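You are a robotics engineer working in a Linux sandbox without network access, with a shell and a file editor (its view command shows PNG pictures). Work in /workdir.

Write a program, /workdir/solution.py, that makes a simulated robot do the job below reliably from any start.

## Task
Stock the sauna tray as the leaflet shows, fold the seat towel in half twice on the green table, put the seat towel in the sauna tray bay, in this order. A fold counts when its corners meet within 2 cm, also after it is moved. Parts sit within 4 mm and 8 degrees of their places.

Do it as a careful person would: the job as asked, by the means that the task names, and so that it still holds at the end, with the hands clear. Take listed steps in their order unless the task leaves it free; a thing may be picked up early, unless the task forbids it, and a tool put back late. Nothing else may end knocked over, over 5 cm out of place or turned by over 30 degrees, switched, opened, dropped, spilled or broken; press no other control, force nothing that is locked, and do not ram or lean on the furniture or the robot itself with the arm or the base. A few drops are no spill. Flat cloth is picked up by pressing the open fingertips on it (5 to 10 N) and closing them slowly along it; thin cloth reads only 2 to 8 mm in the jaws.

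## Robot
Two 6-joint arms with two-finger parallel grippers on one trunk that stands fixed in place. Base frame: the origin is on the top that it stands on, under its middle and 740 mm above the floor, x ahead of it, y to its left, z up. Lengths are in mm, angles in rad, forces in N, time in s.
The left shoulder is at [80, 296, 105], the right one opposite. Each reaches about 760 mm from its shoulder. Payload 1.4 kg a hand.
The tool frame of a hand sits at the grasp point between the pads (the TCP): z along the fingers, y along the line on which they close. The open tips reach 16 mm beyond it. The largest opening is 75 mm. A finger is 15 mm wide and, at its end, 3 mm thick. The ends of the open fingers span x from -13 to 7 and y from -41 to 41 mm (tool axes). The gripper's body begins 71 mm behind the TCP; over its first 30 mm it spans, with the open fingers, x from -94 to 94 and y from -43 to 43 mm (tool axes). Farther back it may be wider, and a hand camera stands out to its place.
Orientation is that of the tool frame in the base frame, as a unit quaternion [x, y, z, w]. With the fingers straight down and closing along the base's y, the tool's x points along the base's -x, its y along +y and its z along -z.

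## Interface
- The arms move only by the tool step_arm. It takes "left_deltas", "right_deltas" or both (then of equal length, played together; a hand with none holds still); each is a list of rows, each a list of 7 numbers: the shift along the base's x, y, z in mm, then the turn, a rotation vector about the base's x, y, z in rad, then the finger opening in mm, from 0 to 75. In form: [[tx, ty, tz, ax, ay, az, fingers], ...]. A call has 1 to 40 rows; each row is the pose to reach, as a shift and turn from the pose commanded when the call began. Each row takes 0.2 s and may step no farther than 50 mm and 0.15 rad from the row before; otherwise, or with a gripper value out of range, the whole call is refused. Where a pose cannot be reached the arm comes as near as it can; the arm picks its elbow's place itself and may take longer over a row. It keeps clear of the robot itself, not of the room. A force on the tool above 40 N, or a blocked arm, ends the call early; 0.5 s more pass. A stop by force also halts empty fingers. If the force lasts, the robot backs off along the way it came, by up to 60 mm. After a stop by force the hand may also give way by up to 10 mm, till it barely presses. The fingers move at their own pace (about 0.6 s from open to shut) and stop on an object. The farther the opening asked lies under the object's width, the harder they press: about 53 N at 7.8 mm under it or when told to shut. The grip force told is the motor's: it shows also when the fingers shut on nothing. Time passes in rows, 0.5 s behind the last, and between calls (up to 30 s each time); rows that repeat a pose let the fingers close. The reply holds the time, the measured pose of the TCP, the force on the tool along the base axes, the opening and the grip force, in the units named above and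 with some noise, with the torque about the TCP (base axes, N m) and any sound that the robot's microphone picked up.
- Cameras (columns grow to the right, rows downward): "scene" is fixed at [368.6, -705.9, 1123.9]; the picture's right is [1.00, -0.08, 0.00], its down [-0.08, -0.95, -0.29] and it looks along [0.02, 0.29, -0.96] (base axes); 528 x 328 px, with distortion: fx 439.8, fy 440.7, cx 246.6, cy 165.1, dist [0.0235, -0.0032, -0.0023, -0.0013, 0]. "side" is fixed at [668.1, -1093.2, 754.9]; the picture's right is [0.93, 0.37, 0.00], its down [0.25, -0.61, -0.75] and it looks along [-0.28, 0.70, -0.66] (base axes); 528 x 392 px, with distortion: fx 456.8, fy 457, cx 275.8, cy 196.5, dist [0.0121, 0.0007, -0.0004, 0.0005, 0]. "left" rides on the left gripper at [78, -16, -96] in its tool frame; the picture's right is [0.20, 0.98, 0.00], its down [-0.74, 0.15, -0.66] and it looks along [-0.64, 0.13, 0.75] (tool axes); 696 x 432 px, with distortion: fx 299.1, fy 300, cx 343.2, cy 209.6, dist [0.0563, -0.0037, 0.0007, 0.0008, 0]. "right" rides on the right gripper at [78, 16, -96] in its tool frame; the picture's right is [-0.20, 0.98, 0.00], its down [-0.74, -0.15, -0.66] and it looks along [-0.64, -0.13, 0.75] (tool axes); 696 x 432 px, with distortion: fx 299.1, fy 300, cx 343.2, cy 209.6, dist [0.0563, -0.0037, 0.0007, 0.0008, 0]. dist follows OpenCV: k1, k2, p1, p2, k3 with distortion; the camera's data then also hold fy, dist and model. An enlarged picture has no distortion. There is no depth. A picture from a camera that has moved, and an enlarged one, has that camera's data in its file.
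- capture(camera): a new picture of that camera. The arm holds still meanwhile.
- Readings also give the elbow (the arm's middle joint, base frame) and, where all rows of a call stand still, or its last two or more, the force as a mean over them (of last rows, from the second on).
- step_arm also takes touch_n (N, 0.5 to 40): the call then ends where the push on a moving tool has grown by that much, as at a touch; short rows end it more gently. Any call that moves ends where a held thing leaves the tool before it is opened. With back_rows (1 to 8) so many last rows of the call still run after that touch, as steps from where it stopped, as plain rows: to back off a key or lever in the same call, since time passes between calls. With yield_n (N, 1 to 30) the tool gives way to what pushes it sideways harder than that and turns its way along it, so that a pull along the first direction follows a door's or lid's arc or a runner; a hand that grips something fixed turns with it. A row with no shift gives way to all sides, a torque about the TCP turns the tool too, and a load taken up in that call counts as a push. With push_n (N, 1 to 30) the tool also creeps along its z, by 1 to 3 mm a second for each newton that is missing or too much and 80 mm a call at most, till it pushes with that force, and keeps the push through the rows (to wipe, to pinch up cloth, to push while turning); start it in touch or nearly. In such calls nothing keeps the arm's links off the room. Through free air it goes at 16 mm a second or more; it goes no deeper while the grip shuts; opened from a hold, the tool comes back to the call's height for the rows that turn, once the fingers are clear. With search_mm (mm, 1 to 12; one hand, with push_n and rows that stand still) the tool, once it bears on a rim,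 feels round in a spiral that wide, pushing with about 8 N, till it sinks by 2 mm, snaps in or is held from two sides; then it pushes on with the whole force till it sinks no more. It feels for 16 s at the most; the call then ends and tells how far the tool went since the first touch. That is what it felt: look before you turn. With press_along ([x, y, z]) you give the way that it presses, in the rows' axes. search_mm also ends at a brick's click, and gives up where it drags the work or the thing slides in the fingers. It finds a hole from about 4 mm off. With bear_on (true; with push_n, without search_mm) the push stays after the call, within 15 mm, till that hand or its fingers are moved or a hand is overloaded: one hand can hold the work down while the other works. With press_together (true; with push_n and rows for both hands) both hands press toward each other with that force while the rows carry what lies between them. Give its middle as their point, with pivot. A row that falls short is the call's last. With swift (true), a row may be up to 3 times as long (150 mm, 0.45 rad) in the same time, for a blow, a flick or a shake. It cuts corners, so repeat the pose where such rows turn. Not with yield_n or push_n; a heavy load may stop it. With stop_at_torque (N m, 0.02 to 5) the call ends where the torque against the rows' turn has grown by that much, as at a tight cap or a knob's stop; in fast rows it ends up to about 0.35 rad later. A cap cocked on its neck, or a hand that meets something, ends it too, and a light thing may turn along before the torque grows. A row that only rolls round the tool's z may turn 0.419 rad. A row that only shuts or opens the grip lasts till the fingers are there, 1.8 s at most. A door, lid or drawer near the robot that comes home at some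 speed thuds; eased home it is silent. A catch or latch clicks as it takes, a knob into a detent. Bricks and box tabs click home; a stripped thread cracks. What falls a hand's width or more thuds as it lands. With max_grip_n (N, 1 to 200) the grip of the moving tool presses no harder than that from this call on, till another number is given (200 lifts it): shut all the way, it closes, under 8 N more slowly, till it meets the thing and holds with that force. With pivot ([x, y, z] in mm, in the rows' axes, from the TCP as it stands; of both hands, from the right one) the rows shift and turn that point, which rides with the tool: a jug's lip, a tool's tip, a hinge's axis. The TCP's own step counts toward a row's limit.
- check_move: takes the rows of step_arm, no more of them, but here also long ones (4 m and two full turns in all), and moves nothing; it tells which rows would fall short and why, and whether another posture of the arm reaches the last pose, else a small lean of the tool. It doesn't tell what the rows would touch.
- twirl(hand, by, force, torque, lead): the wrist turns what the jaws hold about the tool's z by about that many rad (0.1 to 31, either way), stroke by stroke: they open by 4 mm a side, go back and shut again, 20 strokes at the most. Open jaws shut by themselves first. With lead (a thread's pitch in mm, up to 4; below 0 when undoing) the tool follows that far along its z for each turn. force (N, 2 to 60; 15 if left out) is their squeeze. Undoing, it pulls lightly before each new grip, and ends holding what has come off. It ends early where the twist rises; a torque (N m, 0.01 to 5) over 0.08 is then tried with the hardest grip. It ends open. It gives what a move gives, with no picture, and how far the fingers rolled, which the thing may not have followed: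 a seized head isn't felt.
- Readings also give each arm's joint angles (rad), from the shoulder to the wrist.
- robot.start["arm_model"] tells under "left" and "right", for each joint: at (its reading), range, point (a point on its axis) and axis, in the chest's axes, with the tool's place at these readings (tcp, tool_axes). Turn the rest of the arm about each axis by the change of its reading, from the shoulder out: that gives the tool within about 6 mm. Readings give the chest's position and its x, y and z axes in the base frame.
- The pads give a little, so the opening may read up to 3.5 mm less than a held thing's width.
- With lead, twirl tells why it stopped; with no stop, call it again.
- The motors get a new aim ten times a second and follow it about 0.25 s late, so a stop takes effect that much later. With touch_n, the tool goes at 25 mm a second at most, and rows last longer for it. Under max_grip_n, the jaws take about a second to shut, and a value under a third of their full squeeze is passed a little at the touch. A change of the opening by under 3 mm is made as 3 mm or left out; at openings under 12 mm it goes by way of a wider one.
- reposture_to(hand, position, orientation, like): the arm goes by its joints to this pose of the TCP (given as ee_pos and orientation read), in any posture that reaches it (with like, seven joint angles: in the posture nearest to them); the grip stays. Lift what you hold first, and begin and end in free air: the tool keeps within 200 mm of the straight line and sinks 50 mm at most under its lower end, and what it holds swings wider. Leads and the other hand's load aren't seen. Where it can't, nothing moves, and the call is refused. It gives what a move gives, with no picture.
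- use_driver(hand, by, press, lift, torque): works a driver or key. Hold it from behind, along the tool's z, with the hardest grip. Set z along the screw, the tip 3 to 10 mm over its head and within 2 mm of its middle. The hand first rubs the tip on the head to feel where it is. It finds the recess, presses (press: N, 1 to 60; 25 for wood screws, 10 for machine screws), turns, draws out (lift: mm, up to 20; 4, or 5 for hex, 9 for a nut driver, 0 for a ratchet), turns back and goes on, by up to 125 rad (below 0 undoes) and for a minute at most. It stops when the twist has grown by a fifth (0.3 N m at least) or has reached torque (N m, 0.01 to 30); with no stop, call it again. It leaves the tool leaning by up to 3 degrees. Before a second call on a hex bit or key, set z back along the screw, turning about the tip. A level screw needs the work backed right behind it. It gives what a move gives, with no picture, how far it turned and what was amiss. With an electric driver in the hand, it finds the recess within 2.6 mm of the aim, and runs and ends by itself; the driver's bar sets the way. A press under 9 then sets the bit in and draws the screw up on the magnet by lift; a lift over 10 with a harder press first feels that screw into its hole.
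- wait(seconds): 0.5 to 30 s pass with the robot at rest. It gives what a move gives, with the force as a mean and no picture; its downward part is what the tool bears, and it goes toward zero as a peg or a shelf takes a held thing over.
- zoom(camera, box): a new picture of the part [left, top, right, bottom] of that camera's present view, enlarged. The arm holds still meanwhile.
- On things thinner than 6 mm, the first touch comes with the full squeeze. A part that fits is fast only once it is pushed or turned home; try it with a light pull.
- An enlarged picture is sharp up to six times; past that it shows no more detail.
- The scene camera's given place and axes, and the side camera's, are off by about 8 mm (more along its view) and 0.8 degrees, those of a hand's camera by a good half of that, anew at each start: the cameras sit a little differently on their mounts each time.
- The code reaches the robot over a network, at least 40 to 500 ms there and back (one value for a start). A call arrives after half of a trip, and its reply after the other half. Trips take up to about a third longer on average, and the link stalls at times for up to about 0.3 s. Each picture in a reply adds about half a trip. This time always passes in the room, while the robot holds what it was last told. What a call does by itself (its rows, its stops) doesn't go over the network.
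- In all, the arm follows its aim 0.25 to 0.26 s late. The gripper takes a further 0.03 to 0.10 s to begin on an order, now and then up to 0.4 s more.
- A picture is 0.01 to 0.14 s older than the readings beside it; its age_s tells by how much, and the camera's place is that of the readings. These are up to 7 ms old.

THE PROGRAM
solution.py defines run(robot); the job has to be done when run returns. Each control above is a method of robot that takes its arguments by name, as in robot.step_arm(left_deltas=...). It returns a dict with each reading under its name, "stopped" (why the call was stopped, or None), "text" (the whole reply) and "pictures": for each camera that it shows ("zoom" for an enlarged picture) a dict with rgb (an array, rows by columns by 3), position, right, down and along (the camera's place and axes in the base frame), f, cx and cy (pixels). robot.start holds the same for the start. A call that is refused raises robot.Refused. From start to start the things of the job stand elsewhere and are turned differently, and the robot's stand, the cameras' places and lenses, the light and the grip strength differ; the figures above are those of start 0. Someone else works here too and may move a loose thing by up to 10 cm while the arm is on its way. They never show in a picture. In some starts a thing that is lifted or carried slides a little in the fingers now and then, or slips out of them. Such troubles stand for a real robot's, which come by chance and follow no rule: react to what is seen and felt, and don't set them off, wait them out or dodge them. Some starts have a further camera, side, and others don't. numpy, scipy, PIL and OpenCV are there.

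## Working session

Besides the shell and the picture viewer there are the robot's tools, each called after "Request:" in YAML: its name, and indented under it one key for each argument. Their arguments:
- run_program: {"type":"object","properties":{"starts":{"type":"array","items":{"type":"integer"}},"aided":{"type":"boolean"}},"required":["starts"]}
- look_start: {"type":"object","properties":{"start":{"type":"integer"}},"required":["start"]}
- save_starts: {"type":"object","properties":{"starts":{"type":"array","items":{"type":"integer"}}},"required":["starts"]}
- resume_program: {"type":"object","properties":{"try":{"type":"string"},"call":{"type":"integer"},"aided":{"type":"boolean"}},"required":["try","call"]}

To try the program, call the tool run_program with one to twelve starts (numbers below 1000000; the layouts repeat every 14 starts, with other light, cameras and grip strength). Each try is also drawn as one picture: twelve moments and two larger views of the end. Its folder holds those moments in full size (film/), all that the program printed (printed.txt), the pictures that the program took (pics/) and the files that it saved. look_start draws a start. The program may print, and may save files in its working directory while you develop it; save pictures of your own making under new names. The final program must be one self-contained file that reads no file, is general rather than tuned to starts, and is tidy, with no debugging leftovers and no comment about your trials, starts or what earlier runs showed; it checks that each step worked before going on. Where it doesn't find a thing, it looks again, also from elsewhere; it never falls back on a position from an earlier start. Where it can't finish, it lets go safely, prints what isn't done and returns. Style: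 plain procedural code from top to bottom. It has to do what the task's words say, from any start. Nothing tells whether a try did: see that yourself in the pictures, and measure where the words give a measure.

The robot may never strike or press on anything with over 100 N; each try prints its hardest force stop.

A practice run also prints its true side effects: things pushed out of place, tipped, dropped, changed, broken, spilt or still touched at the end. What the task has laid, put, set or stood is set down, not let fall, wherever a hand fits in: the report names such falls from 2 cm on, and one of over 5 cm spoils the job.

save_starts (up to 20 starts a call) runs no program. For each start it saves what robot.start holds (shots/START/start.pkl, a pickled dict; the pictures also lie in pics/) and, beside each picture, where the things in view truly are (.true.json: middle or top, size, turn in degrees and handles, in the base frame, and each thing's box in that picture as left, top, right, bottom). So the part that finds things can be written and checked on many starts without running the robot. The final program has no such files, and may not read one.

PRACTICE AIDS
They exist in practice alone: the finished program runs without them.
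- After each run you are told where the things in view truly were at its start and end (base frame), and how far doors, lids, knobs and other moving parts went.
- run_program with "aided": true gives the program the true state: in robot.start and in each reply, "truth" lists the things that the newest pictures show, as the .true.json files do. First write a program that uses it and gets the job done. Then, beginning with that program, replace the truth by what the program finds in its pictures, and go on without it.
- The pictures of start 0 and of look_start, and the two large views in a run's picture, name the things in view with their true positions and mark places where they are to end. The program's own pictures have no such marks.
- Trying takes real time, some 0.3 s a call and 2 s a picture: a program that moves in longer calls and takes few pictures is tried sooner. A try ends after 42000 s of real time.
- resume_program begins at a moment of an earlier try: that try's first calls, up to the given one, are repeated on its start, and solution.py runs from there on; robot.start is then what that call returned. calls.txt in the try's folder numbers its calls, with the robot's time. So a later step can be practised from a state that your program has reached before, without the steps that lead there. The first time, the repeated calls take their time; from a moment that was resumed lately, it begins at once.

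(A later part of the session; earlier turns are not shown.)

View /workdir/tmp/m.png

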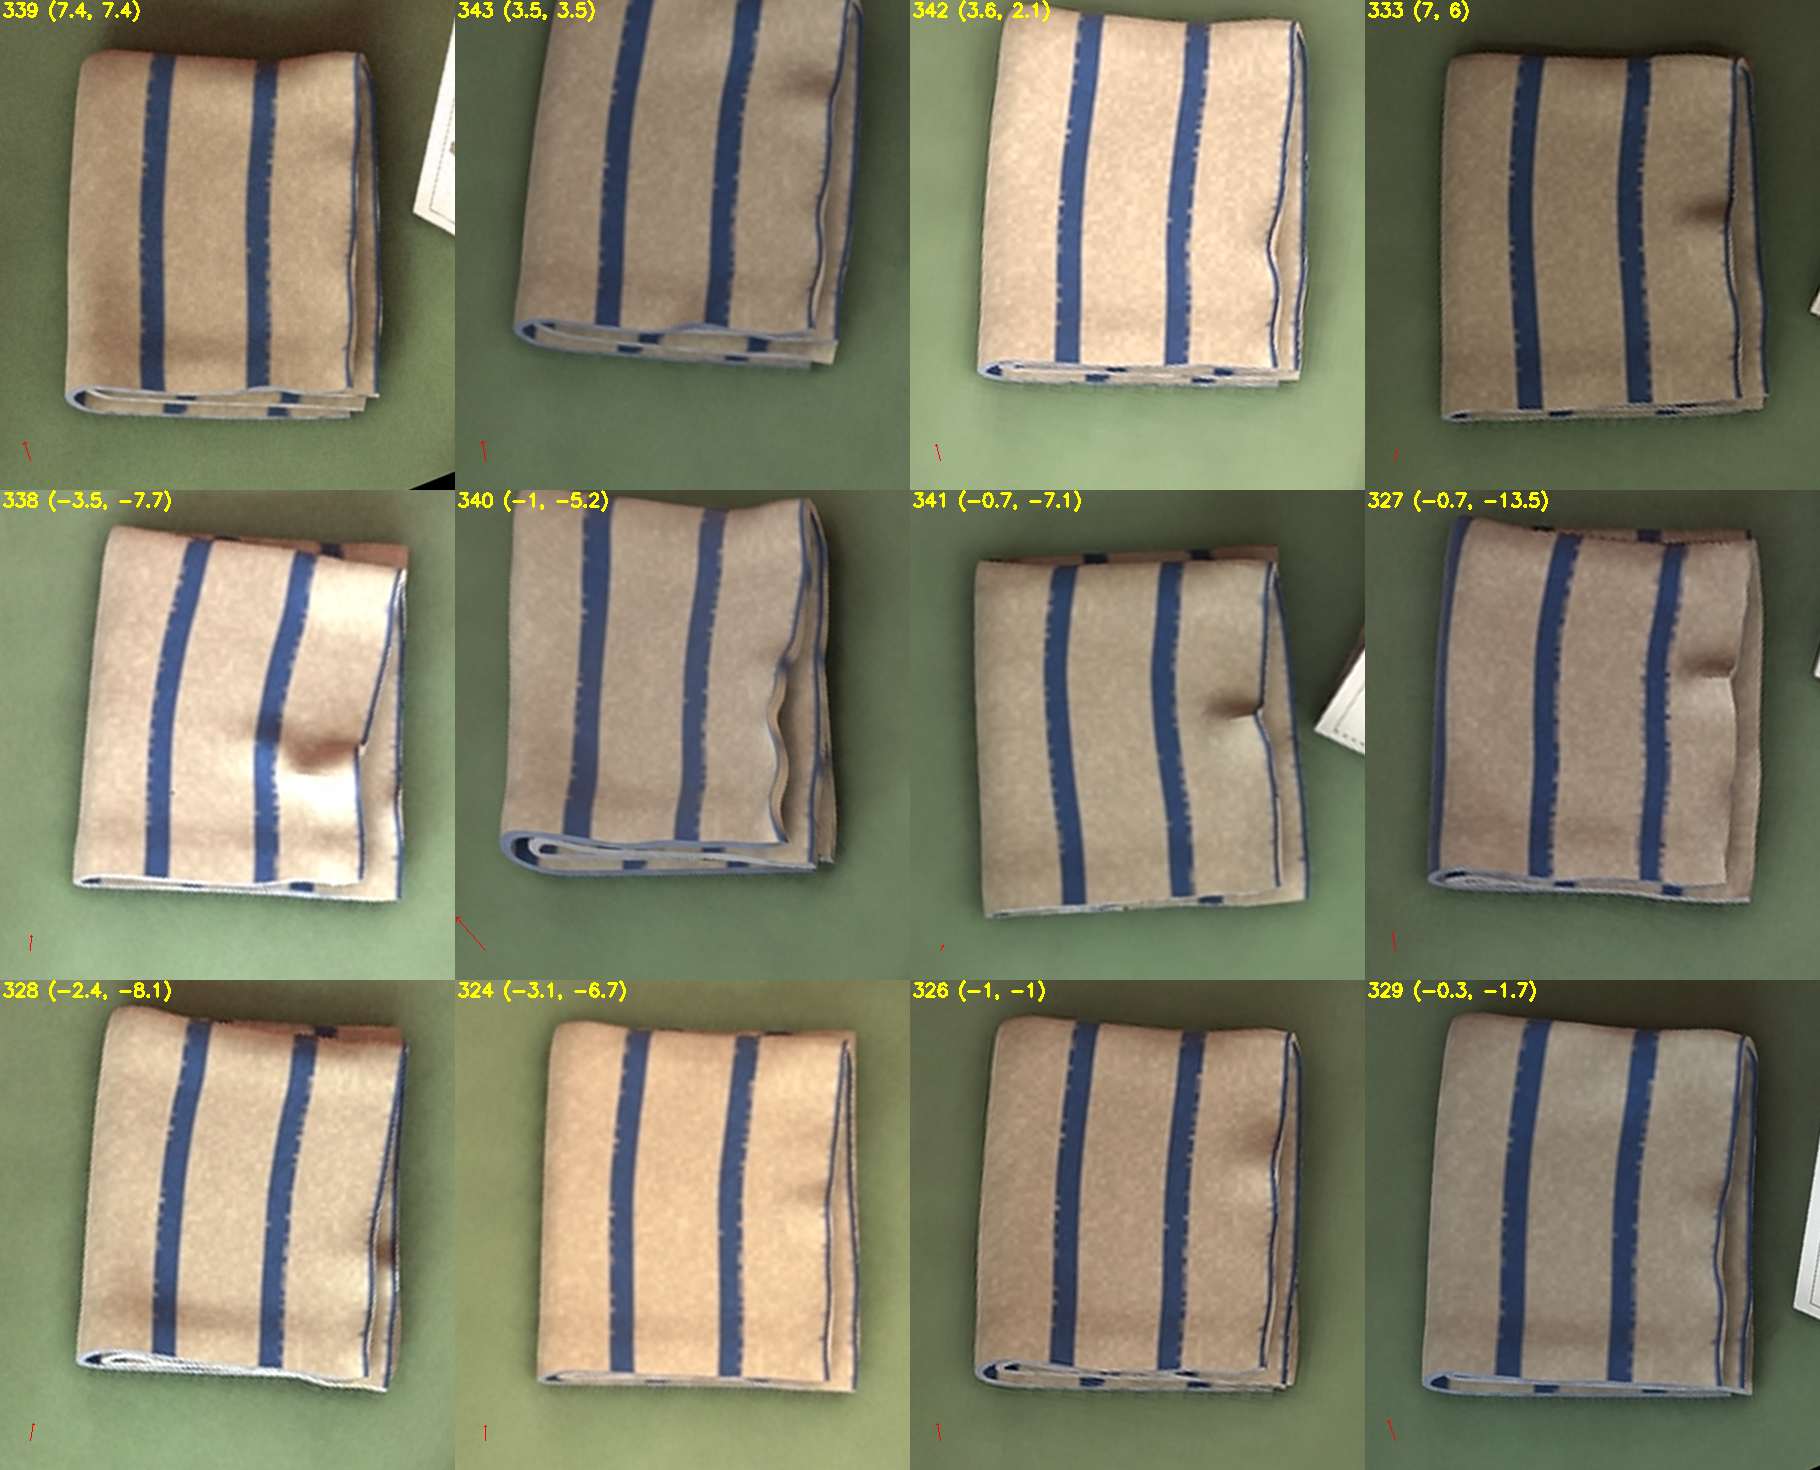

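```bash
cd /workdir/dev; cat hooks.py | head -120; ls *.sh; cat build*.sh 2>/dev/null| head -30; cat src/99_run.py; for r in 094 095 096 097 098 099 100 101 103 105; do for d in ../runs/${r}_*; do echo "$(basename $d) $(wc -l < $d/calls.txt) $(stat -c %y $d/calls.txt | cut -c12-19)"; done | tr '\n' ';'; echo; done
```

```text
# ================= dev hooks
import pickle as _pk, time as _tm, traceback as _tb, functools as _ft
_NAMES={'pumice stone':'pumice stone','nail brush':'nail brush','soap':'tar soap bar','sand timer':'sauna sand timer','tar bottle':'tar shampoo bottle','birch bottle':'birch scent bottle','honey bottle':'sauna honey bottle','lotion bottle':'lotion bottle'}
_D=SimpleNamespace(calls=[],events=[],truth={},fresh={},job=None,t=0,lines=[],states={})
def _f(x,n=1): return ' '.join(('%%.%df'%n)%v for v in np.ravel(x))
def _log(*a):
    s='%d t%.0f '%(len(_D.calls),_D.t)+' '.join(map(str,a)); _D.lines.append(s)
def _trim():
    try:
        import ctypes; ctypes.CDLL(None).malloc_trim(0)
    except Exception: pass
class _Robot:
    def __init__(s,robot): s.robot=robot; s.start=robot.start; s.Refused=robot.Refused
    def __getattr__(s,name):
        def call(**kw):
            _trim()
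            r=getattr(s.robot,name)(**kw)
            keep={k:v for k,v in r.items() if k!='pictures'}
            keep['pictures']={c:{k:v for k,v in p.items() if k!='rgb'} for c,p in (r.get('pictures') or {}).items()}
            _D.calls.append((name,kw,keep)); _D.t=r.get('t',_D.t)
            if r.get('truth') is not None and r.get('pictures'):
                _D.fresh={t['name']:t for t in r['truth']}; _D.truth.update(_D.fresh)
            if name=='step_arm':
                opts={k:v for k,v in kw.items() if 'deltas' not in k and k!='press_along'}
                for h in SIDE:
                    if h+'_deltas' in kw:
                        _log('  step',h[0],len(kw[h+'_deltas']),'d',_f(kw[h+'_deltas'][-1][:3]),'at',_f(r[h+'_ee_pos'],0),'F',_f(r[h+'_force'],0),'gap',r[h+'_finger_gap'],r[h+'_grasp_force'],opts or '',(r['stopped'] or '')[:90])
            return r
        return call
def _name(thing): return 'tray' if thing is TRAY else 'leaflet' if thing is LEAFLET else [n for n,p in PARTS.items() if p is thing][0]
def _wrap(name,after=None,before=None):
    f=globals()[name]
    def g(*a,**k):
        if before: before(*a,**k)
        r=f(*a,**k)
        if after: after(r,*a,**k)
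        return r
    globals()[name]=g
def _after_look(v,job,camera,points=None): v.call=len(_D.calls); v.camera=camera; _D.events.append(('look',v.call,camera,v.pose.copy(),v.scale,np.packbits(v.hidden)))
def _after_locate(r,view,thing,expected,doubt):
    n=_name(thing); t=_D.fresh.get(_NAMES.get(n,'sauna tray' if n=='tray' else '')); err=''
    if t: err='err '+_f(middle_of(thing,r.pose)-t['centre'])
    d=to_vector(inv(expected)@r.pose)
    _D.events.append(('locate',view.call,n,expected,doubt,r,np.packbits(view.hidden),view.floor))
    _log('  locate',view.call,view.camera,n,'col %.2f share %.2f'%(r.colour,r.share),'moved',_f(d[:3]),'|',_f(np.degrees(d[3:])),err)
_wrap('look',_after_look); _wrap('locate',_after_locate)
_wrap('fit_edges',lambda r,view,thing,*a: setattr(_D,'share',r[2]))
def _after_fit(r,job,s,hand='right'): _log(' fit','share %.2f'%_D.share,hand,r[1],len(s),_f(np.degrees(job.arms[hand].errors[:6])),'|',_f(job.arms[hand].errors[6:12]),'tray',_f(r[0][:2,3]))
_wrap('fit_arm',_after_fit)
def _after_plan(p,job,name):
    G=p.grasp; _log('PLAN',p.name,'pocket' if p.pocket else 'relay','%.0f t%d h%d w%d'%(p.score,np.degrees(np.arctan2(-G[2,0],-G[2,2])),G[2,3],p.width))
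_wrap('plan_step',_after_plan)
def _after_tray(r,job):
    _D.events.append(('tray',len(_D.calls),r)); name=job.load and job.load.name
    if name: _log(' tray',_f((r-job.tray)[:3,3]),'foot',_f((inv(r@shift(*PARTS[name].pocket,30))@load_pose(job))[:3,3]),'tilt',_f(np.degrees(to_vector(inv(r)@load_pose(job))[3:])))
_wrap('see_tray',_after_tray)
def _before_held(job,*a,**k): _D.held=job.load.held.copy()
def _after_held(view,job,*a,**k):
    view=SimpleNamespace(call=len(_D.calls))
    name=job.load.name; pose=load_pose(job); t=_D.fresh.get(_NAMES[name]); d=to_vector(job.load.held@inv(_D.held))
    _D.events.append(('locate',view.call,name,tool_now(job,'right')@_D.held,None,SimpleNamespace(pose=pose)))
    _log('  held',view.call,name,'moved',_f(d[:3]),'|',_f(np.degrees(d[3:])),'err',_f(middle_of(PARTS[name],pose)-t['centre']) if t else '')
_wrap('see_load',_after_held,_before_held)
_D.tip=None
def _before_tip(job,seat,side): _D.tip=job.tray@seat; _D.trace=[]; _D.held0=job.load.held.copy()
def _after_tip(r,job,seat,side):
    _log('TIP',job.load.name,_f(side[:2]),'depth %.1f'%r,'dz %.1f'%((load_pose(job)-tool_now(job,'right')@_D.held0)[2,3]),'|'.join(_D.trace[-4:])); _D.tip=None
_wrap('tip_in',_after_tip,_before_tip)
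def _after_play(r,job,*a,**k):
    if _D.tip is not None and job.load: _D.trace.append(_f((inv(_D.tip)@load_pose(job))[:3,3]*[1,1,-1]+[0,0,25],0)+' F%.0f'%job.reading['right_force'][2]+('*' if r else ''))
_wrap('play',_after_play)
_wrap('seat_merits',lambda r,job,name,tray:_log('seated',name,_f(r,2)))
_print=print
def print(*a):
    _log('SAY',*a); _print(*a); e=__import__('sys').exc_info()[1]
    if e is not None and not isinstance(e,Trouble): _log('CRASH',' < '.join(l.strip().replace('File "solution.py", line ','') for l in _tb.format_exc().split('\n')[::-1] if l and (', line' in l or l[0]!=' ') and ' in g' not in l))
def _snap(label):
    def f(job,*a,**k):
        _log(label.upper(),*[x for x in a if isinstance(x,str)])
        _D.states[len(_D.calls),label]=_pk.dumps({k:v for k,v in vars(job).items() if k not in('robot','cameras','reading')})
    return f
for _n in ('survey','calibrate','stock','look_over','take','set_down','insert','let_go','find_parts','recover'): _wrap(_n,before=_snap(_n))
_wrap('match_arms',lambda r,job,s:_log('match',r,_f(np.degrees(job.arms['left'].errors[:6])),'|',_f(job.arms['left'].errors[6:12])))
def _towel():
    t=_D.fresh.get('seat towel')
    return 'TRUE '+' | '.join(_f(c,0) for c in t['own_corners'])+' open %s'%t.get('lies_open') if t and 'own_corners' in t else ''
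def _after_outline(edge,job,views,*a):
    hand=' '.join('%s%d'%(v.camera[0],v.call) for v in views)
    _D.events.append(('outline',len(_D.calls),edge)); _log(' outline',hand,len(edge),_towel())
_wrap('towel_outline',_after_outline)
def _after_corner(c,edge,*a):
    _D.events.append(('corner',len(_D.calls),c)); t=_D.fresh.get('seat towel'); err=''
    if t and 'own_corners' in t:
        d=c.point-np.array(t['own_corners']); i=norm(d,axis=1).argmin(); err='true#%d err %s'%(i,_f(d[i]))
    _log(' corner',_f(c.point[:2],0),'square' if c.square else 'BLUNT','%.0f'%np.degrees(np.arccos(c.edges[0]@c.edges[1])),'runs',c.runs,err)
_wrap('farthest',_after_corner); _wrap('tips_of',lambda r,e:[_after_corner(c,e) for c in r[:6]])
def _peek(job,label='',at=(290,-20,0),size=330):
    look(job,'scene',grid([at[0]-size,at[0]+size],[at[1]-size,at[1]+size],[0])); _log('PEEK',label,_towel())
for _n in ('pinch','release','take_tip','place_frames','spread','stretch','lay_out','let_down','first_fold','second_fold','smooth_fold','inspect_fold','stow','fold_towel','prepare_desk','free_hands'):
    if _n in globals(): _wrap(_n,before=_snap(_n))
_wrap('pinch',lambda r,job,p:_log('PINCHED',p.hand,gap(job,p.hand),_f((tool_now(job,p.hand)-p.poses[-1])[:3,3]),'yaw %.0f'%np.degrees(heading(p.poses[-1][:3,1])-np.pi/2),'lean %.0f'%np.degrees(np.arccos(min(1,-p.poses[-1][2,2])))))
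_wrap('find_mount',lambda r,job,h:_log('MOUNT',h,'share %.2f'%_D.share,_f(job.arms[h].mount[:3,3])))
_wrap('begin',lambda job,robot: setattr(_D,'job',job))
def _resume(robot,folder,n):
    rec=_pk.load(open('/workdir/runs/'+folder+'/rec.pkl','rb'))
    key=[k for k in rec['states'] if k[0]<=n][-1]
    job=SimpleNamespace(**_pk.loads(rec['states'][key])); job.robot=robot; _D.job=job
    _D.calls+=[('old',{},{'pictures':{}})]*n; _D.states[n,'resume']=rec['states'][key]
    job.cameras={c:make_view(robot.capture(camera=c)['pictures'][c]) for c in ('scene','left','right')}
    import glob; folder0=sorted(glob.glob("/workdir/runs/*"+folder[3:]+"/rec.pkl"))[0].split("/")[-2] if rec["calls"][0][0]=="old" else folder; rec0=_pk.load(open("/workdir/runs/"+folder0+"/rec.pkl","rb"))
    for i,c in enumerate(job.cameras):
        p=dict(rec0["calls"][i][2]["pictures"][c],rgb=cv2.imread(glob.glob("/workdir/runs/%s/pics/%03d_%s.png"%(folder0,i+1,c))[0])[:,:,::-1]); job.cameras[c].green=make_view(p).green
    job.reading=robot.wait(seconds=0.5)
    for h in SIDE: job.arms[h].opening=0 if job.reading[h+'_grasp_force']>10 else min(75,job.reading[h+'_finger_gap'])
    return job
_run0=run
def run(robot):
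    t0=_tm.process_time()
build.sh
sum.sh
#!/bin/sh
# build.sh [extra files]: sources + hooks + extras -> solution.py
cd /workdir; cat dev/src/*.py dev/hooks.py "$@" > solution.py; python -c "import ast;ast.parse(open('solution.py').read())"


# ---------------------------------------------------------------- the job

def prepare(job):
    """Clear the scene camera's view, find everything, and learn the right arm's errors."""
    for hand in SIDE:
        find_mount(job, hand)
    if tool_now(job, "right")[1, 3] > -450:
        rise(job, "right")
    follow(job, {"right": np.array([joints_now(job, "right"), PARKED["right"]])})
    survey(job)
    shift_world(job, calibrate(job) @ inv(job.tray))


def finish_towel(job):
    """Fold the towel and lay it in the bay, going on from however it lies."""
    free_hands(job)
    stow(job, fold_towel(job))


def persist(job, step, tries):
    """Do a step, and begin it again when it goes wrong."""
    for _ in range(tries - 1):
        try:
            return step(job)
        except SETBACKS as trouble:
            print(f"Trying again: {trouble}.")
    step(job)


def give_up(job, trouble):
    """Put down what the hands hold, take them out of the way, and tell what is left to do."""
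    with suppress(*SETBACKS):
        if job.load:
            land(job, tool_now(job, "right"), load_pose(job)[2, 3] + 30)
            let_go(job, job.load.width + PICK_PLAY)
        free_hands(job)
    undone = [f"the {name} is not stocked" for name in PARTS if name not in job.stocked]
    undone += ["the towel is not folded twice"] * (job.folds < 2) + ["the towel is not laid in the bay"]
    print(f"Stopped because {trouble}. Not done: {'; '.join(undone)}.")


def run(robot):
    job = begin(robot)
    try:
        persist(job, prepare, 3)
        for name in PARTS:
            stock(job, name)
        persist(job, prepare_desk, 3)
        persist(job, finish_towel, 10)
        print("The tray is stocked, and the folded towel lies in its bay.")
    except SETBACKS as trouble:
        give_up(job, trouble)
094_start207 504 00:00:00;
095_start207 505 00:00:00;
096_start207 504 00:00:00;
097_start207 507 00:00:00;
098_start207 508 00:00:00;
099_start207 498 00:00:00;
100_start207 525 00:00:00;100_start225 515 00:00:00;100_start227 542 00:00:00;100_start230 500 00:00:00;100_start232 549 00:00:00;100_start234 558 00:00:00;100_start313 837 00:00:00;100_start321 562 00:00:00;
101_start322 835 00:00:00;101_start323 492 00:00:00;101_start324 479 00:00:00;101_start325 495 00:00:00;101_start326 469 00:00:00;101_start327 1346 00:00:00;101_start328 667 00:00:00;101_start329 471 00:00:00;
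103_start330 501 00:00:00;103_start331 485 00:00:00;103_start332 463 00:00:00;103_start333 468 00:00:00;103_start334 5745 00:00:00;103_start335 624 00:00:00;103_start336 761 00:00:00;103_start337 639 00:00:00;
105_start338 936 00:00:00;105_start339 605 00:00:00;105_start340 514 00:00:00;105_start341 573 00:00:00;105_start342 593 00:00:00;105_start343 491 00:00:00;
```

```bash
cd /workdir/dev; sed -n '1,70p;152,330p' src/90_cloth.py; sed -n '25,40p' src/92_spreading.py; sed -n '/^def towel_mask/,/^def /p' src/*.py
```

```text
# ---------------------------------------------------------------- seeing the towel

TOWEL_SIDES, TOWEL_THICKNESS = np.array([335.0, 390.0]), 5.0


def towel_outline(job, views, layers=1):
    """The outline that all the views allow the towel, anticlockwise: rows 2 mm apart of x, y, z and if it is a true edge."""
    origin, size, maps = np.array([-150, -750]), (950, 1150), []
    for view in views:
        mask, blind = towel_mask(job, view)
        masks = 255 * np.dstack([mask | blind, blind, cv2.dilate(blind, np.ones((9, 9)), borderValue=1)])
        for height in (0.3, layers + 0.3):
            plane = view.lens @ (inv(view.pose) @ shift(*origin, height * TOWEL_THICKNESS))[:3, [0, 1, 3]]
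            maps.append(cv2.warpPerspective(masks, plane, size, flags=cv2.WARP_INVERSE_MAP | cv2.INTER_LINEAR, borderValue=(255,) * 3) > 127)
    possible, blind, doubtful = np.moveaxis(np.all(maps, 0), 2, 0)
    outlines = cv2.findContours(np.uint8(patches(possible & ~blind, 3) > 0), cv2.RETR_EXTERNAL, cv2.CHAIN_APPROX_NONE)[0]
    cells = max(outlines, key=cv2.contourArea, default=np.zeros((0, 1, 2)))[::-1, 0]
    if len(cells) < 80:
        raise Trouble("the towel is not to be seen")
    rows = np.c_[cv2.blur(np.float32(cells), (1, 3)) + origin, np.full(len(cells), layers * TOWEL_THICKNESS), ~doubtful[cells[:, 1], cells[:, 0]]]
    along = np.r_[0, np.cumsum(norm(np.diff(rows[:, :2], axis=0), axis=1))]
    return np.stack([np.interp(np.arange(0, along[-1], 2), along, column) for column in rows.T], 1)


def corner_at(edge, index):
    """The corner near a point of the outline: its place, its two edges' directions, and how far each runs straight."""
    lines, runs = [], []
    for way in (-1, 1):
        rows = edge[(index + way * np.arange(6, 110)) % len(edge)]
        dx, dy, x, y = cv2.fitLine(np.float32(rows[:20, :2]), cv2.DIST_HUBER, 0, 0.01, 0.01)[:, 0]
        start, direction = np.array([x, y, rows[0, 2]]), np.array([dx, dy, 0]) * np.sign((rows[19] - rows[0])[:2] @ [dx, dy])
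        off = norm(np.cross(rows[:, :3] - start, direction), axis=1)
        lines.append((start, direction))
        runs.append(12 + 2 * np.cumprod((off < 3 + 0.2 * np.arange(len(rows))) & (rows[:, 3] > 0.5)).sum())
    (a, along_a), (b, along_b) = lines
    point = a + along_a * np.linalg.lstsq(np.c_[along_a, -along_b], b - a, rcond=None)[0][0]
    inward = unit(np.cross([0, 0, 1], edge[(index + 14) % len(edge), :3] - edge[index - 14, :3]))
    square = abs(along_a @ along_b) < 0.35 and norm(point - edge[index, :3]) < 12 and min(runs) > 35
    return SimpleNamespace(point=point if square else edge[index, :3], index=index, square=square, runs=np.array(runs),
                           layers=round(point[2] / TOWEL_THICKNESS), edges=np.array([along_a, along_b]),
                           inward=unit(along_a + along_b) if square else inward,
                           merit=square - 2 * abs(along_a @ along_b) + min(*runs, 80) / 80)


def farthest(edge, direction):
    """The corner that sticks out most in a direction."""
    return corner_at(edge, np.where(edge[:, 3] > 0.5, edge[:, :3] @ direction, -np.inf).argmax())


def tips_of(edge):
    """The corners of the outline, the most like a corner of the towel's own first."""
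    back, ahead = unit(edge[:, :3] - np.roll(edge, 12, 0)[:, :3]), unit(np.roll(edge, -12, 0)[:, :3] - edge[:, :3])
    bend = np.arctan2(np.cross(back, ahead)[:, 2], (back * ahead).sum(1))
    peaks = np.flatnonzero((bend > 0.7) & (bend == np.max([np.roll(bend, k) for k in range(-15, 16)], 0)) & (edge[:, 3] > 0.5))
    return sorted((corner_at(edge, index) for index in peaks), key=lambda tip: -tip.merit)


# ---------------------------------------------------------------- handling cloth

YAW_PLAY = np.array([0, 0.15, -0.15, 0.3, -0.3])
# The least opening that the shut fingers read with so many sheets of the towel between them.
LEAST_GAP = {1: 1.0, 2: 3.0, 4: 8.3}
# How deep inside a corner of so many layers the fingers pin it, and how much further along their closing line for so many loose sheets.
PIN_DEPTH, PIN_FURTHER = {1: 31, 2: 36, 4: 52}, {1: 0, 2: 21, 4: 17}
# The hand reaches the bay only when tipped so far. It takes the folded towel at the same tilt, so as not to shear the layers.
STOW_TILT = 0.3


def holds_cloth(job, hand, sheets=1):
    return LEAST_GAP[sheets] < gap(job, hand) < 35 and job.arms[hand].opening == 0


def glide(job, goals, step=22):
    """Move along straight lines through each hand's poses, if there is room."""
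    paths, bodies = {}, {hand: np.vstack(body_now(job, hand))[None] for hand in SIDE}
    for hand, poses in goals.items():
        corners = [tool_now(job, hand), *poses]
        paths[hand] = within_reach(job, hand, np.vstack([blend(a, b, 8) for a, b in zip(corners, corners[1:])]))
        room, bodies[hand] = own_clearance(job, hand, paths[hand], gap(job, hand), solids_but(job))
        room = np.minimum(room, (bodies[hand][..., 2] - bodies[hand][..., 3]).min(-1))
        if room.min() < min(room[0], 0) - 3:
            raise Trouble(f"no room for the {hand} arm to move the towel")
    between = apart(bodies["left"], bodies["right"])
    if between.min() < -ARM_GAP:
        raise Trouble("the arms would meet")
    follow(job, paths, step)


def draw(job, goals, step=22):
    """Glide with the cloth in the fingers."""
    glide(job, goals, step)
    if not all(holds_cloth(job, hand, job.arms[hand].sheets) for hand in goals):
        raise Trouble("the towel slipped out of the fingers")


def sweep(job, ways, step=22):
    """Take the cloth through each hand's stops: x, y, z, heading and tilt in the desk's frame."""
    draw(job, {hand: job.desk @ tool_at(stops[:, :3], *stops[:, 3:].T) for hand, stops in ways.items()}, step)


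def plan_pinches(job, hand, tip, yaws, depth, further=0, pleat=0):
    """Ways to pinch the cloth so deep inside a tip of its outline, the best first; the first headings are liked best.

    The inner fingertip pins the cloth. The outer one runs along the table and scoops the edge up against it,
    for which the hand leans more as the fingers close. The pin may lie further along the closing line, or up on a pleat.
    """
    pressed = 2.7 * tip.layers + pleat
    openings = np.r_[np.linspace(min(depth + further + 20, 75), 13 + tip.layers, 7 + 2 * tip.layers), 2.5 * tip.layers][:, None]
    sway = np.minimum(pressed / openings, 0.16 * tip.layers + pleat / 40)
    rank, tilt = grid(np.arange(len(yaws)), np.arange(0, 0.81, 0.1)).T
    pins = tool_at((tip.point + depth * tip.inward) * [1, 1, 0], np.take(yaws, rank.astype(int)), tilt)
    side = np.sign(pins[:, :3, 1] @ tip.inward)
    poses = shift(0, 0, pressed + 7 * np.sin(tilt)) @ pins @ shift(0, side * further, 0) @ turn(0, -side * sway)
    poses = poses @ shift(0, -side * openings / 2, -TIP_LENGTH)
    q = joints_for(job, hand, shift(0, 0, [[8], [45], [8]]) @ poses[[0, 0, -1]])
    room = np.min([clearance(job, hand, postures, opening, solids_but(job))
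                   for postures, opening in zip(q, [openings[0, 0], 75, openings[-1, 0]])], 0)
    score = np.where(room > 0, np.minimum(room, 6) - 8 * abs(tilt - STOW_TILT * (tip.layers == 4)) - 0.7 * rank, -np.inf)
    if not np.isfinite(score.max()):
        raise Trouble(f"the {hand} hand has no room to pinch the towel")
    order = best_few(score, len(score))
    return [SimpleNamespace(hand=hand, tip=tip, yaw=yaws[int(rank[i])], poses=poses[:, i], openings=openings[:, 0], score=score[i])
            for i in order[np.sort(np.unique(rank[order], return_index=True)[1])]]


def across(direction):
    """Headings at which the fingers close about along a direction, the truest first."""
    return heading(direction) + grid([0, -0.35, 0.35, -0.7, 0.7], [-np.pi / 2, np.pi / 2]).sum(1)


def pinch(job, plan):
    """Press the open fingertips on the cloth and close them along it.

    The plan gains the grip: the pose in which the shut fingers stand on the cloth as it lay.
    """
    hand, start = plan.hand, plan.poses[0]
    press_down(job, hand, start, plan.openings[0])
    plan.grip = shift(*(tool_now(job, hand) - start)[:2, 3], 0) @ plan.poses[-1]
    play(job, {hand: reachable(job, hand, plan.poses[:-1] @ inv(start) @ tool_now(job, hand))}, {hand: plan.openings[:-1]}, **PRESS)
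    play(job, {hand: reachable(job, hand, plan.poses[[-1] * 3] @ inv(plan.poses[-2]) @ tool_now(job, hand))}, {hand: 0}, max_grip_n=200)
    if job.reading[hand + "_grasp_force"] < 32:
        for force in (40, 200):
            set_fingers(job, hand, [0], max_grip_n=force)


def let_down(job, inwards):
    """Open the fingers outward, clear of the lower layers, so that the corners fall flat; then lift the hands off."""
    openings, poses = np.linspace(14, 44, 4), {}
    for hand, inward in inwards.items():
        tool = tool_now(job, hand)
        way = -np.sign(inward @ tool[:3, 1]) * tool[:3, 1]
        poses[hand] = shift(*np.outer(way * [1, 1, -1] + [0, 0, 0.15], (openings - 4) / 2)) @ tool
    play(job, {hand: within_reach(job, hand, path) for hand, path in poses.items()}, dict.fromkeys(inwards, openings))
    glide(job, {hand: [shift(0, 0, 45) @ path[-1] @ shift(0, 0, -20)] for hand, path in poses.items()}, 14)


def release(job, hand):
    """Lower any cloth in the fingers to the table, open them and lift them off."""
    tool = tool_now(job, hand)
    if holds_cloth(job, hand) and tool[2, 3] > 45:
        with suppress(Trouble):
            glide(job, {hand: [tool_at([*tool[:2, 3], 32 + ground(job, tool[:3, 3])], heading(tool[:3, 1]) - np.pi / 2, 0)]}, 14)
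    if job.arms[hand].opening < 20:
        set_fingers(job, hand, [20, 30, 40])
    if tool_now(job, hand)[2, 3] < 80:
        follow(job, {hand: within_reach(job, hand, shift(0, 0, np.arange(0, 76, 15)) @ tool_now(job, hand))}, 15)


def towel_outlines(job, layers=1):
    """Outlines of the towel by the scene camera, then with one hand's camera added after the other, then by these alone."""
    for hand in SIDE:
        park(job, hand)
    views = [view_towel(job)]
    for hand in ("right", "left"):
        edge = towel_outline(job, views, layers)
        yield edge
        overlook(job, hand, edge[::20, :3] + 20 * unit(edge[::20, :3] - edge[:, :3].mean(0)))
        views.append(look(job, hand))
        note_room(job, views[-1])
        park(job, hand)
    yield towel_outline(job, views, layers)
    yield towel_outline(job, views[1:], layers)


def nearby_tip(job, hand, tip, layers):
    """A tip of the towel as the camera of a hand that stands close to it sees it."""
    edge = towel_outline(job, [look(job, hand)], layers)
    away = norm(edge[:, :3] - tip.point, axis=1)
    closer = corner_at(edge, np.where((edge[:, 3] > 0.5) & (away < 55), edge[:, :3] @ tip.inward + 0.25 * away, np.inf).argmin())
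    if away[closer.index] > 45:
        raise Trouble("the towel is no longer where it was")
    if layers > 1:
        closer.inward = tip.inward
    return closer if closer.square or not tip.square or edge[away < 25, 3].all() else tip


def closer_look(job, hand, tip, yaw):
    """Take a hand, from above, to where it could pinch a tip of the towel. Gives the tip as its camera sees it from there."""
    if not holds_cloth(job, OTHER[hand]):
        park(job, OTHER[hand])
    way = within_reach(job, hand, shift(0, 0, [45, 60, 75, 90, 105]) @ plan_pinches(job, hand, tip, yaw + YAW_PLAY, 33)[0].poses[0])
    room = clearance(job, hand, way, 75, solids_but(job))
    way = way[:np.cumprod(room > min(room[0], 15) - 1).sum()]
    travel(job, hand, way[-1], 75)
    follow(job, {hand: np.vstack([joints_now(job, hand), way[::-1]])})
    return nearby_tip(job, hand, tip, tip.layers)


def feel_pleat(job, plan, depth):
    """Press on the outer fingertip, then on the inner one. Gives how much higher the cloth bears that than flat cloth would."""
    heights = []
    for pleat in (9, -2.7):
        press_down(job, plan.hand, plan_pinches(job, plan.hand, plan.tip, plan.yaw + YAW_PLAY, depth, 0, pleat)[0].poses[0], plan.openings[0])
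        heights.append(apply(tool_now(job, plan.hand), grid([0], plan.openings[0] * np.array([-0.5, 0.5]), [TIP_LENGTH]))[:, 2].min())
    return np.clip(heights[1] - heights[0] - 2, 0, 9)


def take_tip(job, hand, tip, yaw, sheets=1, crumpled=False):
    """Pinch the towel by a tip of its outline, till so many sheets are felt in the fingers. Gives the plan that worked."""
    for depth in PIN_DEPTH[tip.layers] + np.array([0, 7, 14]):
        tip = closer_look(job, hand, tip, yaw)
        plan = plan_pinches(job, hand, tip, yaw + YAW_PLAY, depth, PIN_FURTHER[sheets])[0]
        if crumpled:
            plan = plan_pinches(job, hand, tip, plan.yaw + YAW_PLAY, depth, 0, feel_pleat(job, plan, depth))[0]
        pinch(job, plan)
        if holds_cloth(job, hand, sheets):
            job.arms[hand].sheets = min(sheets, 2)
            return plan
        release(job, hand)
    raise Trouble("the fingers missed the towel")
def edge_frame(tips):
    """The frame on the table midway between the left and right hand's tips; x is square to the edge, ahead of the hands."""
    left, right = tips["left"].point, tips["right"].point
    return shift(*(left + right)[:2] / 2, 0) @ turn(2, heading(left - right) - np.pi / 2)


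def corners_of(edge, frame, end):
    """For each hand, the outline's corner on its side, at the frame's near end (-1) or far end (1)."""
    return {hand: farthest(edge, frame[:3, :3] @ [end, -SIDE[hand], 0]) for hand in SIDE}


def span(tips):
    return norm(tips["left"].point - tips["right"].point)


def unlike_hem(edge, tips, first, second):
def towel_mask(job, view):
    """The pixels of the towel, the patch on the table that has the most beige and blue in it; and those where it could be hidden."""
    view, scale = hide_parts(job, view), view.lens[0, 0] / view.pose[2, 3]
    hide(view, around(TRAY, job.tray, 3))
    hide(view, np.vstack([around(LEAFLET, job.leaflet, 11) * [1, 1, upright] for upright in (0, 1)]))
    hide(view, grid([-65, 65], [-65, 65], [0, 115]))
    for hand in SIDE:
        hide(view, arm_foot(hand) * [1, 1, 0] + grid([-42, 42], [-108, 108], [0, 12]))
    ground = unproject(view, np.dstack(np.meshgrid(*map(np.arange, view.size)))[::4, ::4], 0)
    usable = (cv2.resize(np.float32(on_table(job, ground)), view.hidden.shape[::-1]) > 0) & (view.hidden == 0)
    labels = patches(cloth_pixels(view, usable, scale), 2 * int(1.5 * scale) + 3)
    red, blue, light = view.colour[labels > 0].T
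    beige = np.bincount(labels[labels > 0], (abs(red - blue - 0.22) < 0.2) | (light > 0.45), 1)
    stripes = np.bincount(labels[labels > 0], np.clip((blue - red) / 0.3, 0, 1) * ((light < 0.3) | (blue - red > 0.25)), 1)
    likely = np.flatnonzero(beige * stripes > (20 * scale) ** 4)
    if len(likely) == 0:
        raise Trouble("the towel is not to be seen")
    disc = cv2.getStructuringElement(cv2.MORPH_ELLIPSE, (2 * int(12 * scale) + 1,) * 2)
    adjoining = labels[cv2.distanceTransform(np.uint8(labels != (beige * stripes).argmax()), cv2.DIST_L2, 3) < 10 * scale]
    cloth = cv2.morphologyEx(np.uint8(np.isin(labels, np.intersect1d(likely, adjoining))), cv2.MORPH_CLOSE, disc)
    return cv2.fillPoly(cloth, cv2.findContours(cloth, cv2.RETR_EXTERNAL, cv2.CHAIN_APPROX_NONE)[0], 1), np.uint8(~usable)


def view_towel(job):
```

```bash
cd /workdir/dev; sed -n '120,160p' hooks.py; ls *.py | grep -v '^t[0-9]' | tr '\n' ' '; for f in $(grep -l "_run0\|^def run" *.py | grep -v final | grep -v hooks | xargs ls -t | head -4); do echo "== $f"; head -40 $f | cut -c1-220; done; for r in 083 084 085 086 087 088 089 090; do for d in ../runs/${r}_*; do echo "$(basename $d) $(wc -l < $d/calls.txt)"; done | tr '\n' ';'; echo; done; tail -3 ../runs/105_start343/calls.txt | cut -c1-200
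```

```text
    t0=_tm.process_time()
    try: globals().get("_main",_run0)(_Robot(robot))
    except Exception:
        _log('CRASH',' < '.join(l.strip().replace('File "solution.py", line ','') for l in _tb.format_exc().split('\n')[::-1] if l and (', line' in l or l[0]!=' ') and ' in g' not in l)); _print(_tb.format_exc().strip().split('\n')[-1])
    _log('END cpu %.0f rss %d'%(_tm.process_time()-t0,__import__('resource').getrusage(0).ru_maxrss/1024),len(_D.job.stocked)); _print(_D.lines[-1])
    open('log.txt','w').write('\n'.join(_D.lines)+'\n')
    _pk.dump({'start':{k:v for k,v in robot.start.items() if k!='pictures'},'calls':_D.calls,'events':_D.events,'states':_D.states},open('rec.pkl','wb'))
calfit.py cm.py crop.py dry.py e1.py e2.py e3.py e4.py ed.py ends.py exp1.py exp2.py exp3.py explib.py final_090.py final_101.py final_103.py final_105.py gm.py gripview.py held_data.py hooks.py kin.py lastpics.py lay.py lk.py load.py looks.py mock2.py mont.py names.py ov.py ov2.py rp.py show.py spr.py spread.py trk.py v.py vis0.py x1.py x10.py x11.py x12.py x2.py x3.py x4.py x4lib.py x5.py x6.py x7.py x8.py x9.py xlib.py y1.py y2.py y3.py y4.py y5.py y6.py ylib.py == t8.py
exec(open('dev/load.py').read());np.set_printoptions(precision=1,linewidth=250)
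C=pickle.load(open('tmp/cal.pkl','rb'))
def run(key,name):
    h=key[1];R=[r for r in C[key] if r[4]>.45]
    q=np.array([r[0] for r in R]);M=np.array([r[1] for r in R]);O=np.array([r[2] for r in R])
    W=np.array([inv(np.linalg.cholesky(inv(r[3])*4+doubt_about(TRUE_TRAY,TRUE_TRAY@inv(r[2]),.7,.002))) for r in R]);u=lambda k:float(k in name)
    sig=np.r_[[.012]*3,[.04]*3,[4,4,7,.008,.008,.008],[12*u('B')+3*u('b')]*3,[.01*u('P')]*3,[12*u('T')]*3]
    idx=np.nonzero(sig)[0]
    def full(x): p=np.zeros(len(sig));p[idx]=x*sig[idx];return p
    def cams(x):
        p=full(x);T=links(h,q+p[:6])[3]
        if u('P'): T[:,:3,3]=links(h,q+np.r_[p[15:18],0,0,0])[3][:,:3,3]
        if u('p'): T[:,:3,3]=links(h,q+np.r_[p[:3],0,0,0])[3][:,:3,3]
        return shift(*p[12:15])@T@shift(*p[18:21])@M@to_pose(p[6:12])
    def f(x): return np.r_[(W@to_vector(inv(TRUE_TRAY)@cams(x)@O)[...,None]).ravel(),x]
    s=least_squares(f,np.zeros(len(idx)));e=to_vector(inv(TRUE_TRAY)@cams(s.x)@O);p=full(s.x)
    return M[0],M[0]@to_pose(p[6:12])
ims=[]
for key in C:
    if key[1]=='right':
        M0,M1=run(key,'B');L=pickle.load(open(key[0],'rb'))
        vs=[make_view(pic(r[1])) for r in L['right']];v=vs[0];v.rgb=np.percentile([x.rgb for x in vs],70,axis=0)
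        im=cv2.resize(bgr(v),None,fx=5,fy=5,interpolation=cv2.INTER_CUBIC)
        tips=np.array([[x,s*y,16] for s in(-1,1) for x in (-8,7) for y in (37.5,40.5)])
        for M,c in ((M0,(0,0,255)),(M1,(0,255,255))):
            v.pose=M;dots(im,project(v,tips)*5+2,c,4)
        ims.append(im[120*5:220*5,220*5:470*5])
mont(ims,2,900,'tmp/a.png')
== t7.py
exec(open('dev/load.py').read());np.set_printoptions(precision=1,linewidth=250)
C=pickle.load(open('tmp/cal.pkl','rb'))
def run(key,name):
    h=key[1];R=[r for r in C[key] if r[4]>.45]
    q=np.array([r[0] for r in R]);M=np.array([r[1] for r in R]);O=np.array([r[2] for r in R])
    W=np.array([inv(np.linalg.cholesky(inv(r[3])*4+doubt_about(TRUE_TRAY,TRUE_TRAY@inv(r[2]),.7,.002))) for r in R]);u=lambda k:float(k in name)
    sig=np.r_[[.012]*3,[.04]*3,[4,4,7,.008,.008,.008],[12*u('B')+3*u('b')]*3,[.01*u('P')]*3,[12*u('T')]*3]
    idx=np.nonzero(sig)[0]
    def full(x): p=np.zeros(len(sig));p[idx]=x*sig[idx];return p
    def cams(x):
        p=full(x);T=links(h,q+p[:6])[3]
        if u('P'): T[:,:3,3]=links(h,q+np.r_[p[15:18],0,0,0])[3][:,:3,3]
        if u('p'): T[:,:3,3]=links(h,q+np.r_[p[:3],0,0,0])[3][:,:3,3]
        return shift(*p[12:15])@T@shift(*p[18:21])@M@to_pose(p[6:12])
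    def f(x): return np.r_[(W@to_vector(inv(TRUE_TRAY)@cams(x)@O)[...,None]).ravel(),x]
    s=least_squares(f,np.zeros(len(idx)));e=to_vector(inv(TRUE_TRAY)@cams(s.x)@O);p=full(s.x)
    print(key[0][18:25],h[0],'%-3s'%name,round(s.cost),np.sqrt((e**2).mean(0))*[1,1,1,57,57,57],'off',p[:6]*57,'mount',p[6:9],'base',p[12:15],p[18:21])
    if name=='B':
        T=shift(*p[12:15])@links(h,q+p[:6])[3];print('      mean tcp err',(T-links(h,q)[3])[:,:3,3].mean(0),'at start',(shift(*p[12:15])@links(h,np.array([-.2,.07,1.73,1.34,1.57,-.2])+p[:6])[3]-links(h,np.array([-.2,.07,
for key in C:
    for use in (('B','bP','bp','bT') if key[1]=='right' else ('B',)): run(key,use)
== t4.py
exec(open('dev/load.py').read());np.set_printoptions(precision=1,linewidth=250)
C=pickle.load(open('tmp/cal.pkl','rb'))
def fk2(h,q,g):
    side=SIDE[h];g=to_pose(g.reshape(6,6))
    upper = shift(*arm_foot(h))@g[0] @ turn(2, side * q[..., 0]) @ shift(20, 0, 0)@g[1] @ turn(1, q[..., 1])
    fore = upper @ shift(0, 0, UPPER_ARM)@g[2] @ turn(1, q[..., 2] - np.pi / 2)
    wrist = fore @ shift(FOREARM[0], 0, FOREARM[1])@g[3] @ turn(1, q[..., 3] - np.pi / 2)
    tool = wrist @ shift(0, 0, -WRIST_DROP)@g[4] @ turn(0, side * (np.pi / 2 - q[..., 4]))@g[5] @ turn(2, -side * q[..., 5])
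    return tool @ shift(-TOOL_OFFSET[0], 0, -TOOL_OFFSET[1]) @ DOWN
def run(key,name,verbose=False):
    h=key[1];R=[r for r in C[key] if r[4]>.45]
    q=np.array([r[0] for r in R]);M=np.array([r[1] for r in R]);O=np.array([r[2] for r in R])
    W=[]
    for r in R:
        cam=TRUE_TRAY@inv(r[2])
        W.append(inv(np.linalg.cholesky(inv(r[3])*4+doubt_about(TRUE_TRAY,cam,.7,.002))))
    W=np.array(W);u=lambda k:float(k in name)
    geo=np.tile([3*u('L')]*3+[.01*u('A')]*3,6);geo[:6]=[12*u('B')]*3+[.01*u('T')]*3
    sig=np.r_[[.04]*6,[5,5,8,.01,.01,.01],[.03*u('G')]*6,geo,[.02*u('H')]*12]
    idx=np.nonzero(sig)[0]
    def full(x): p=np.zeros(len(sig));p[idx]=x*sig[idx];return p
    def cams(x):
        p=full(x)
        return fk2(h,q+p[:6]+p[12:18]*(q-q.mean(0))+p[54:60]*np.sin(q)+p[60:66]*np.cos(q),p[18:54])@M@to_pose(p[6:12])
    def f(x): return np.r_[(W@to_vector(inv(TRUE_TRAY)@cams(x)@O)[...,None]).ravel(),x]
    s=least_squares(f,np.zeros(len(idx)));e=to_vector(inv(TRUE_TRAY)@cams(s.x)@O);p=full(s.x)
    print(key[0][18:25],h[0],'%-5s'%name,round(s.cost),(np.sqrt((e**2).mean(0))*[1,1,1,57,57,57]).round(1),p[6:9],p[18:24]*[1,1,1,57,57,57],p[12:18]*100 if 'G' in name else p[:6]*57)
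    if verbose: print('   off',p[:6]*57,'gain',p[12:18]*100,'\n',p[18:54].reshape(6,6)*[1,1,1,57,57,57])
for key in C:
    if key[1]=='right':
        for use in ('B','BT','BG'): run(key,use)
== exp2.py
def look_pose(h,rng,c,dist,yawc,zmin):
    while True:
        T=tool((0,0,0),yawc+rng.uniform(-.6,.6),rng.uniform(.3,1.1),rng.uniform(-1,1))
        cam=T@np.array([78,16*SIDE[h],-96,0]); d=T@np.array([-.33,-.1*SIDE[h],.94,0])
        T[:3,3]=c-d[:3]*rng.uniform(*dist)-cam[:3]
        q=ik(h,T); C=T[:3,3]+cam[:3]
        if margin(q)>.1 and min(T[2,3],C[2])>zmin and T[0,3]+T[1,3]<330 and q[1]>-.3: return T
def run(robot):
    begin(robot); h='right'; tr=truth(robot.start); L={'start':robot.start}
    p=CMD[h][:3,3]; yaw=np.arctan2(p[1]+300,p[0]-60)
    go(robot,{h:tool(p+[0,0,150],yaw,.9)},line=True)
    go(robot,{h:fk(h,np.array([-2.3,-.2,1.4,1.0,1.57,0]))})
    L['scene']=robot.capture(camera='scene'); CAMS['scene']=L['scene']['pictures']['scene']
    L['tiles']=[robot.zoom(camera='scene',box=[x,y,x+264,y+164]) for x in (0,264) for y in (0,164)]
    L['tray']=zoom_at(robot,'scene',(502,-502,30),2.2)
    L['insert']=zoom_at(robot,'scene',(424,-580,30),3.2)
    L['towel']=zoom_at(robot,'scene',tr['seat towel']['centre'],3)
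    for n,t in tr.items():
        if 'tilt' in t and 'tray' not in n and n!='leaflet': L[n]=zoom_at(robot,'scene',t['centre'],5)
    rng=np.random.default_rng(1); L['right']=[]; L['left']=[]
    go(robot,{h:tool((230,-540,300),-.95,1.0)})
    for i in range(12):
        T=look_pose(h,rng,np.array([450,-550,30]),(280,420),-.7,190)
        go(robot,{h:T}); r=go(robot,{h:T}); L[h].append((r,robot.capture(camera=h),T))
    go(robot,{h:fk(h,np.array([-2.3,-.2,1.4,1.0,1.57,0]))})
    h='left'; go(robot,{h:tool((300,100,300),-.7,.9)})
    for i in range(8):
        T=look_pose(h,rng,np.array([480,-520,30]),(550,750),-1.1,200)
        go(robot,{h:T}); r=go(robot,{h:T}); L[h].append((r,robot.capture(camera=h),T,robot.zoom(camera=h,box=[232,20,464,164])))
    pickle.dump(L,open('log.pkl','wb'))
_print=print
def print(*a): pass
083_start174 600;083_start176 1120;083_start178 477;083_start179 622;083_start182 222;083_start183 529;083_start184 540;
084_start180 596;084_start181 520;084_start185 536;084_start186 606;084_start187 1148;084_start189 1106;084_start191 1154;
085_start188 518;085_start190 615;085_start192 504;085_start193 535;085_start194 602;085_start200 556;085_start201 970;
086_start196 1140;086_start197 563;086_start203 474;086_start205 531;086_start207 497;086_start208 693;086_start215 1123;
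087_start198 476;087_start199 510;087_start202 505;087_start210 670;087_start229 832;087_start243 564;
088_start195 481;088_start204 37;088_start206 488;088_start211 491;088_start214 503;088_start219 547;088_start221 479;088_start222 892;088_start224 882;088_start257 820;
089_start308 519;089_start309 494;089_start310 526;089_start311 511;089_start312 689;089_start313 576;089_start314 492;
090_start315 455;090_start316 487;090_start317 575;090_start318 453;090_start319 469;090_start320 544;090_start321 481;
489 873.3 s step_arm
490 875.7 s step_arm
491 875.8 s zoom
```

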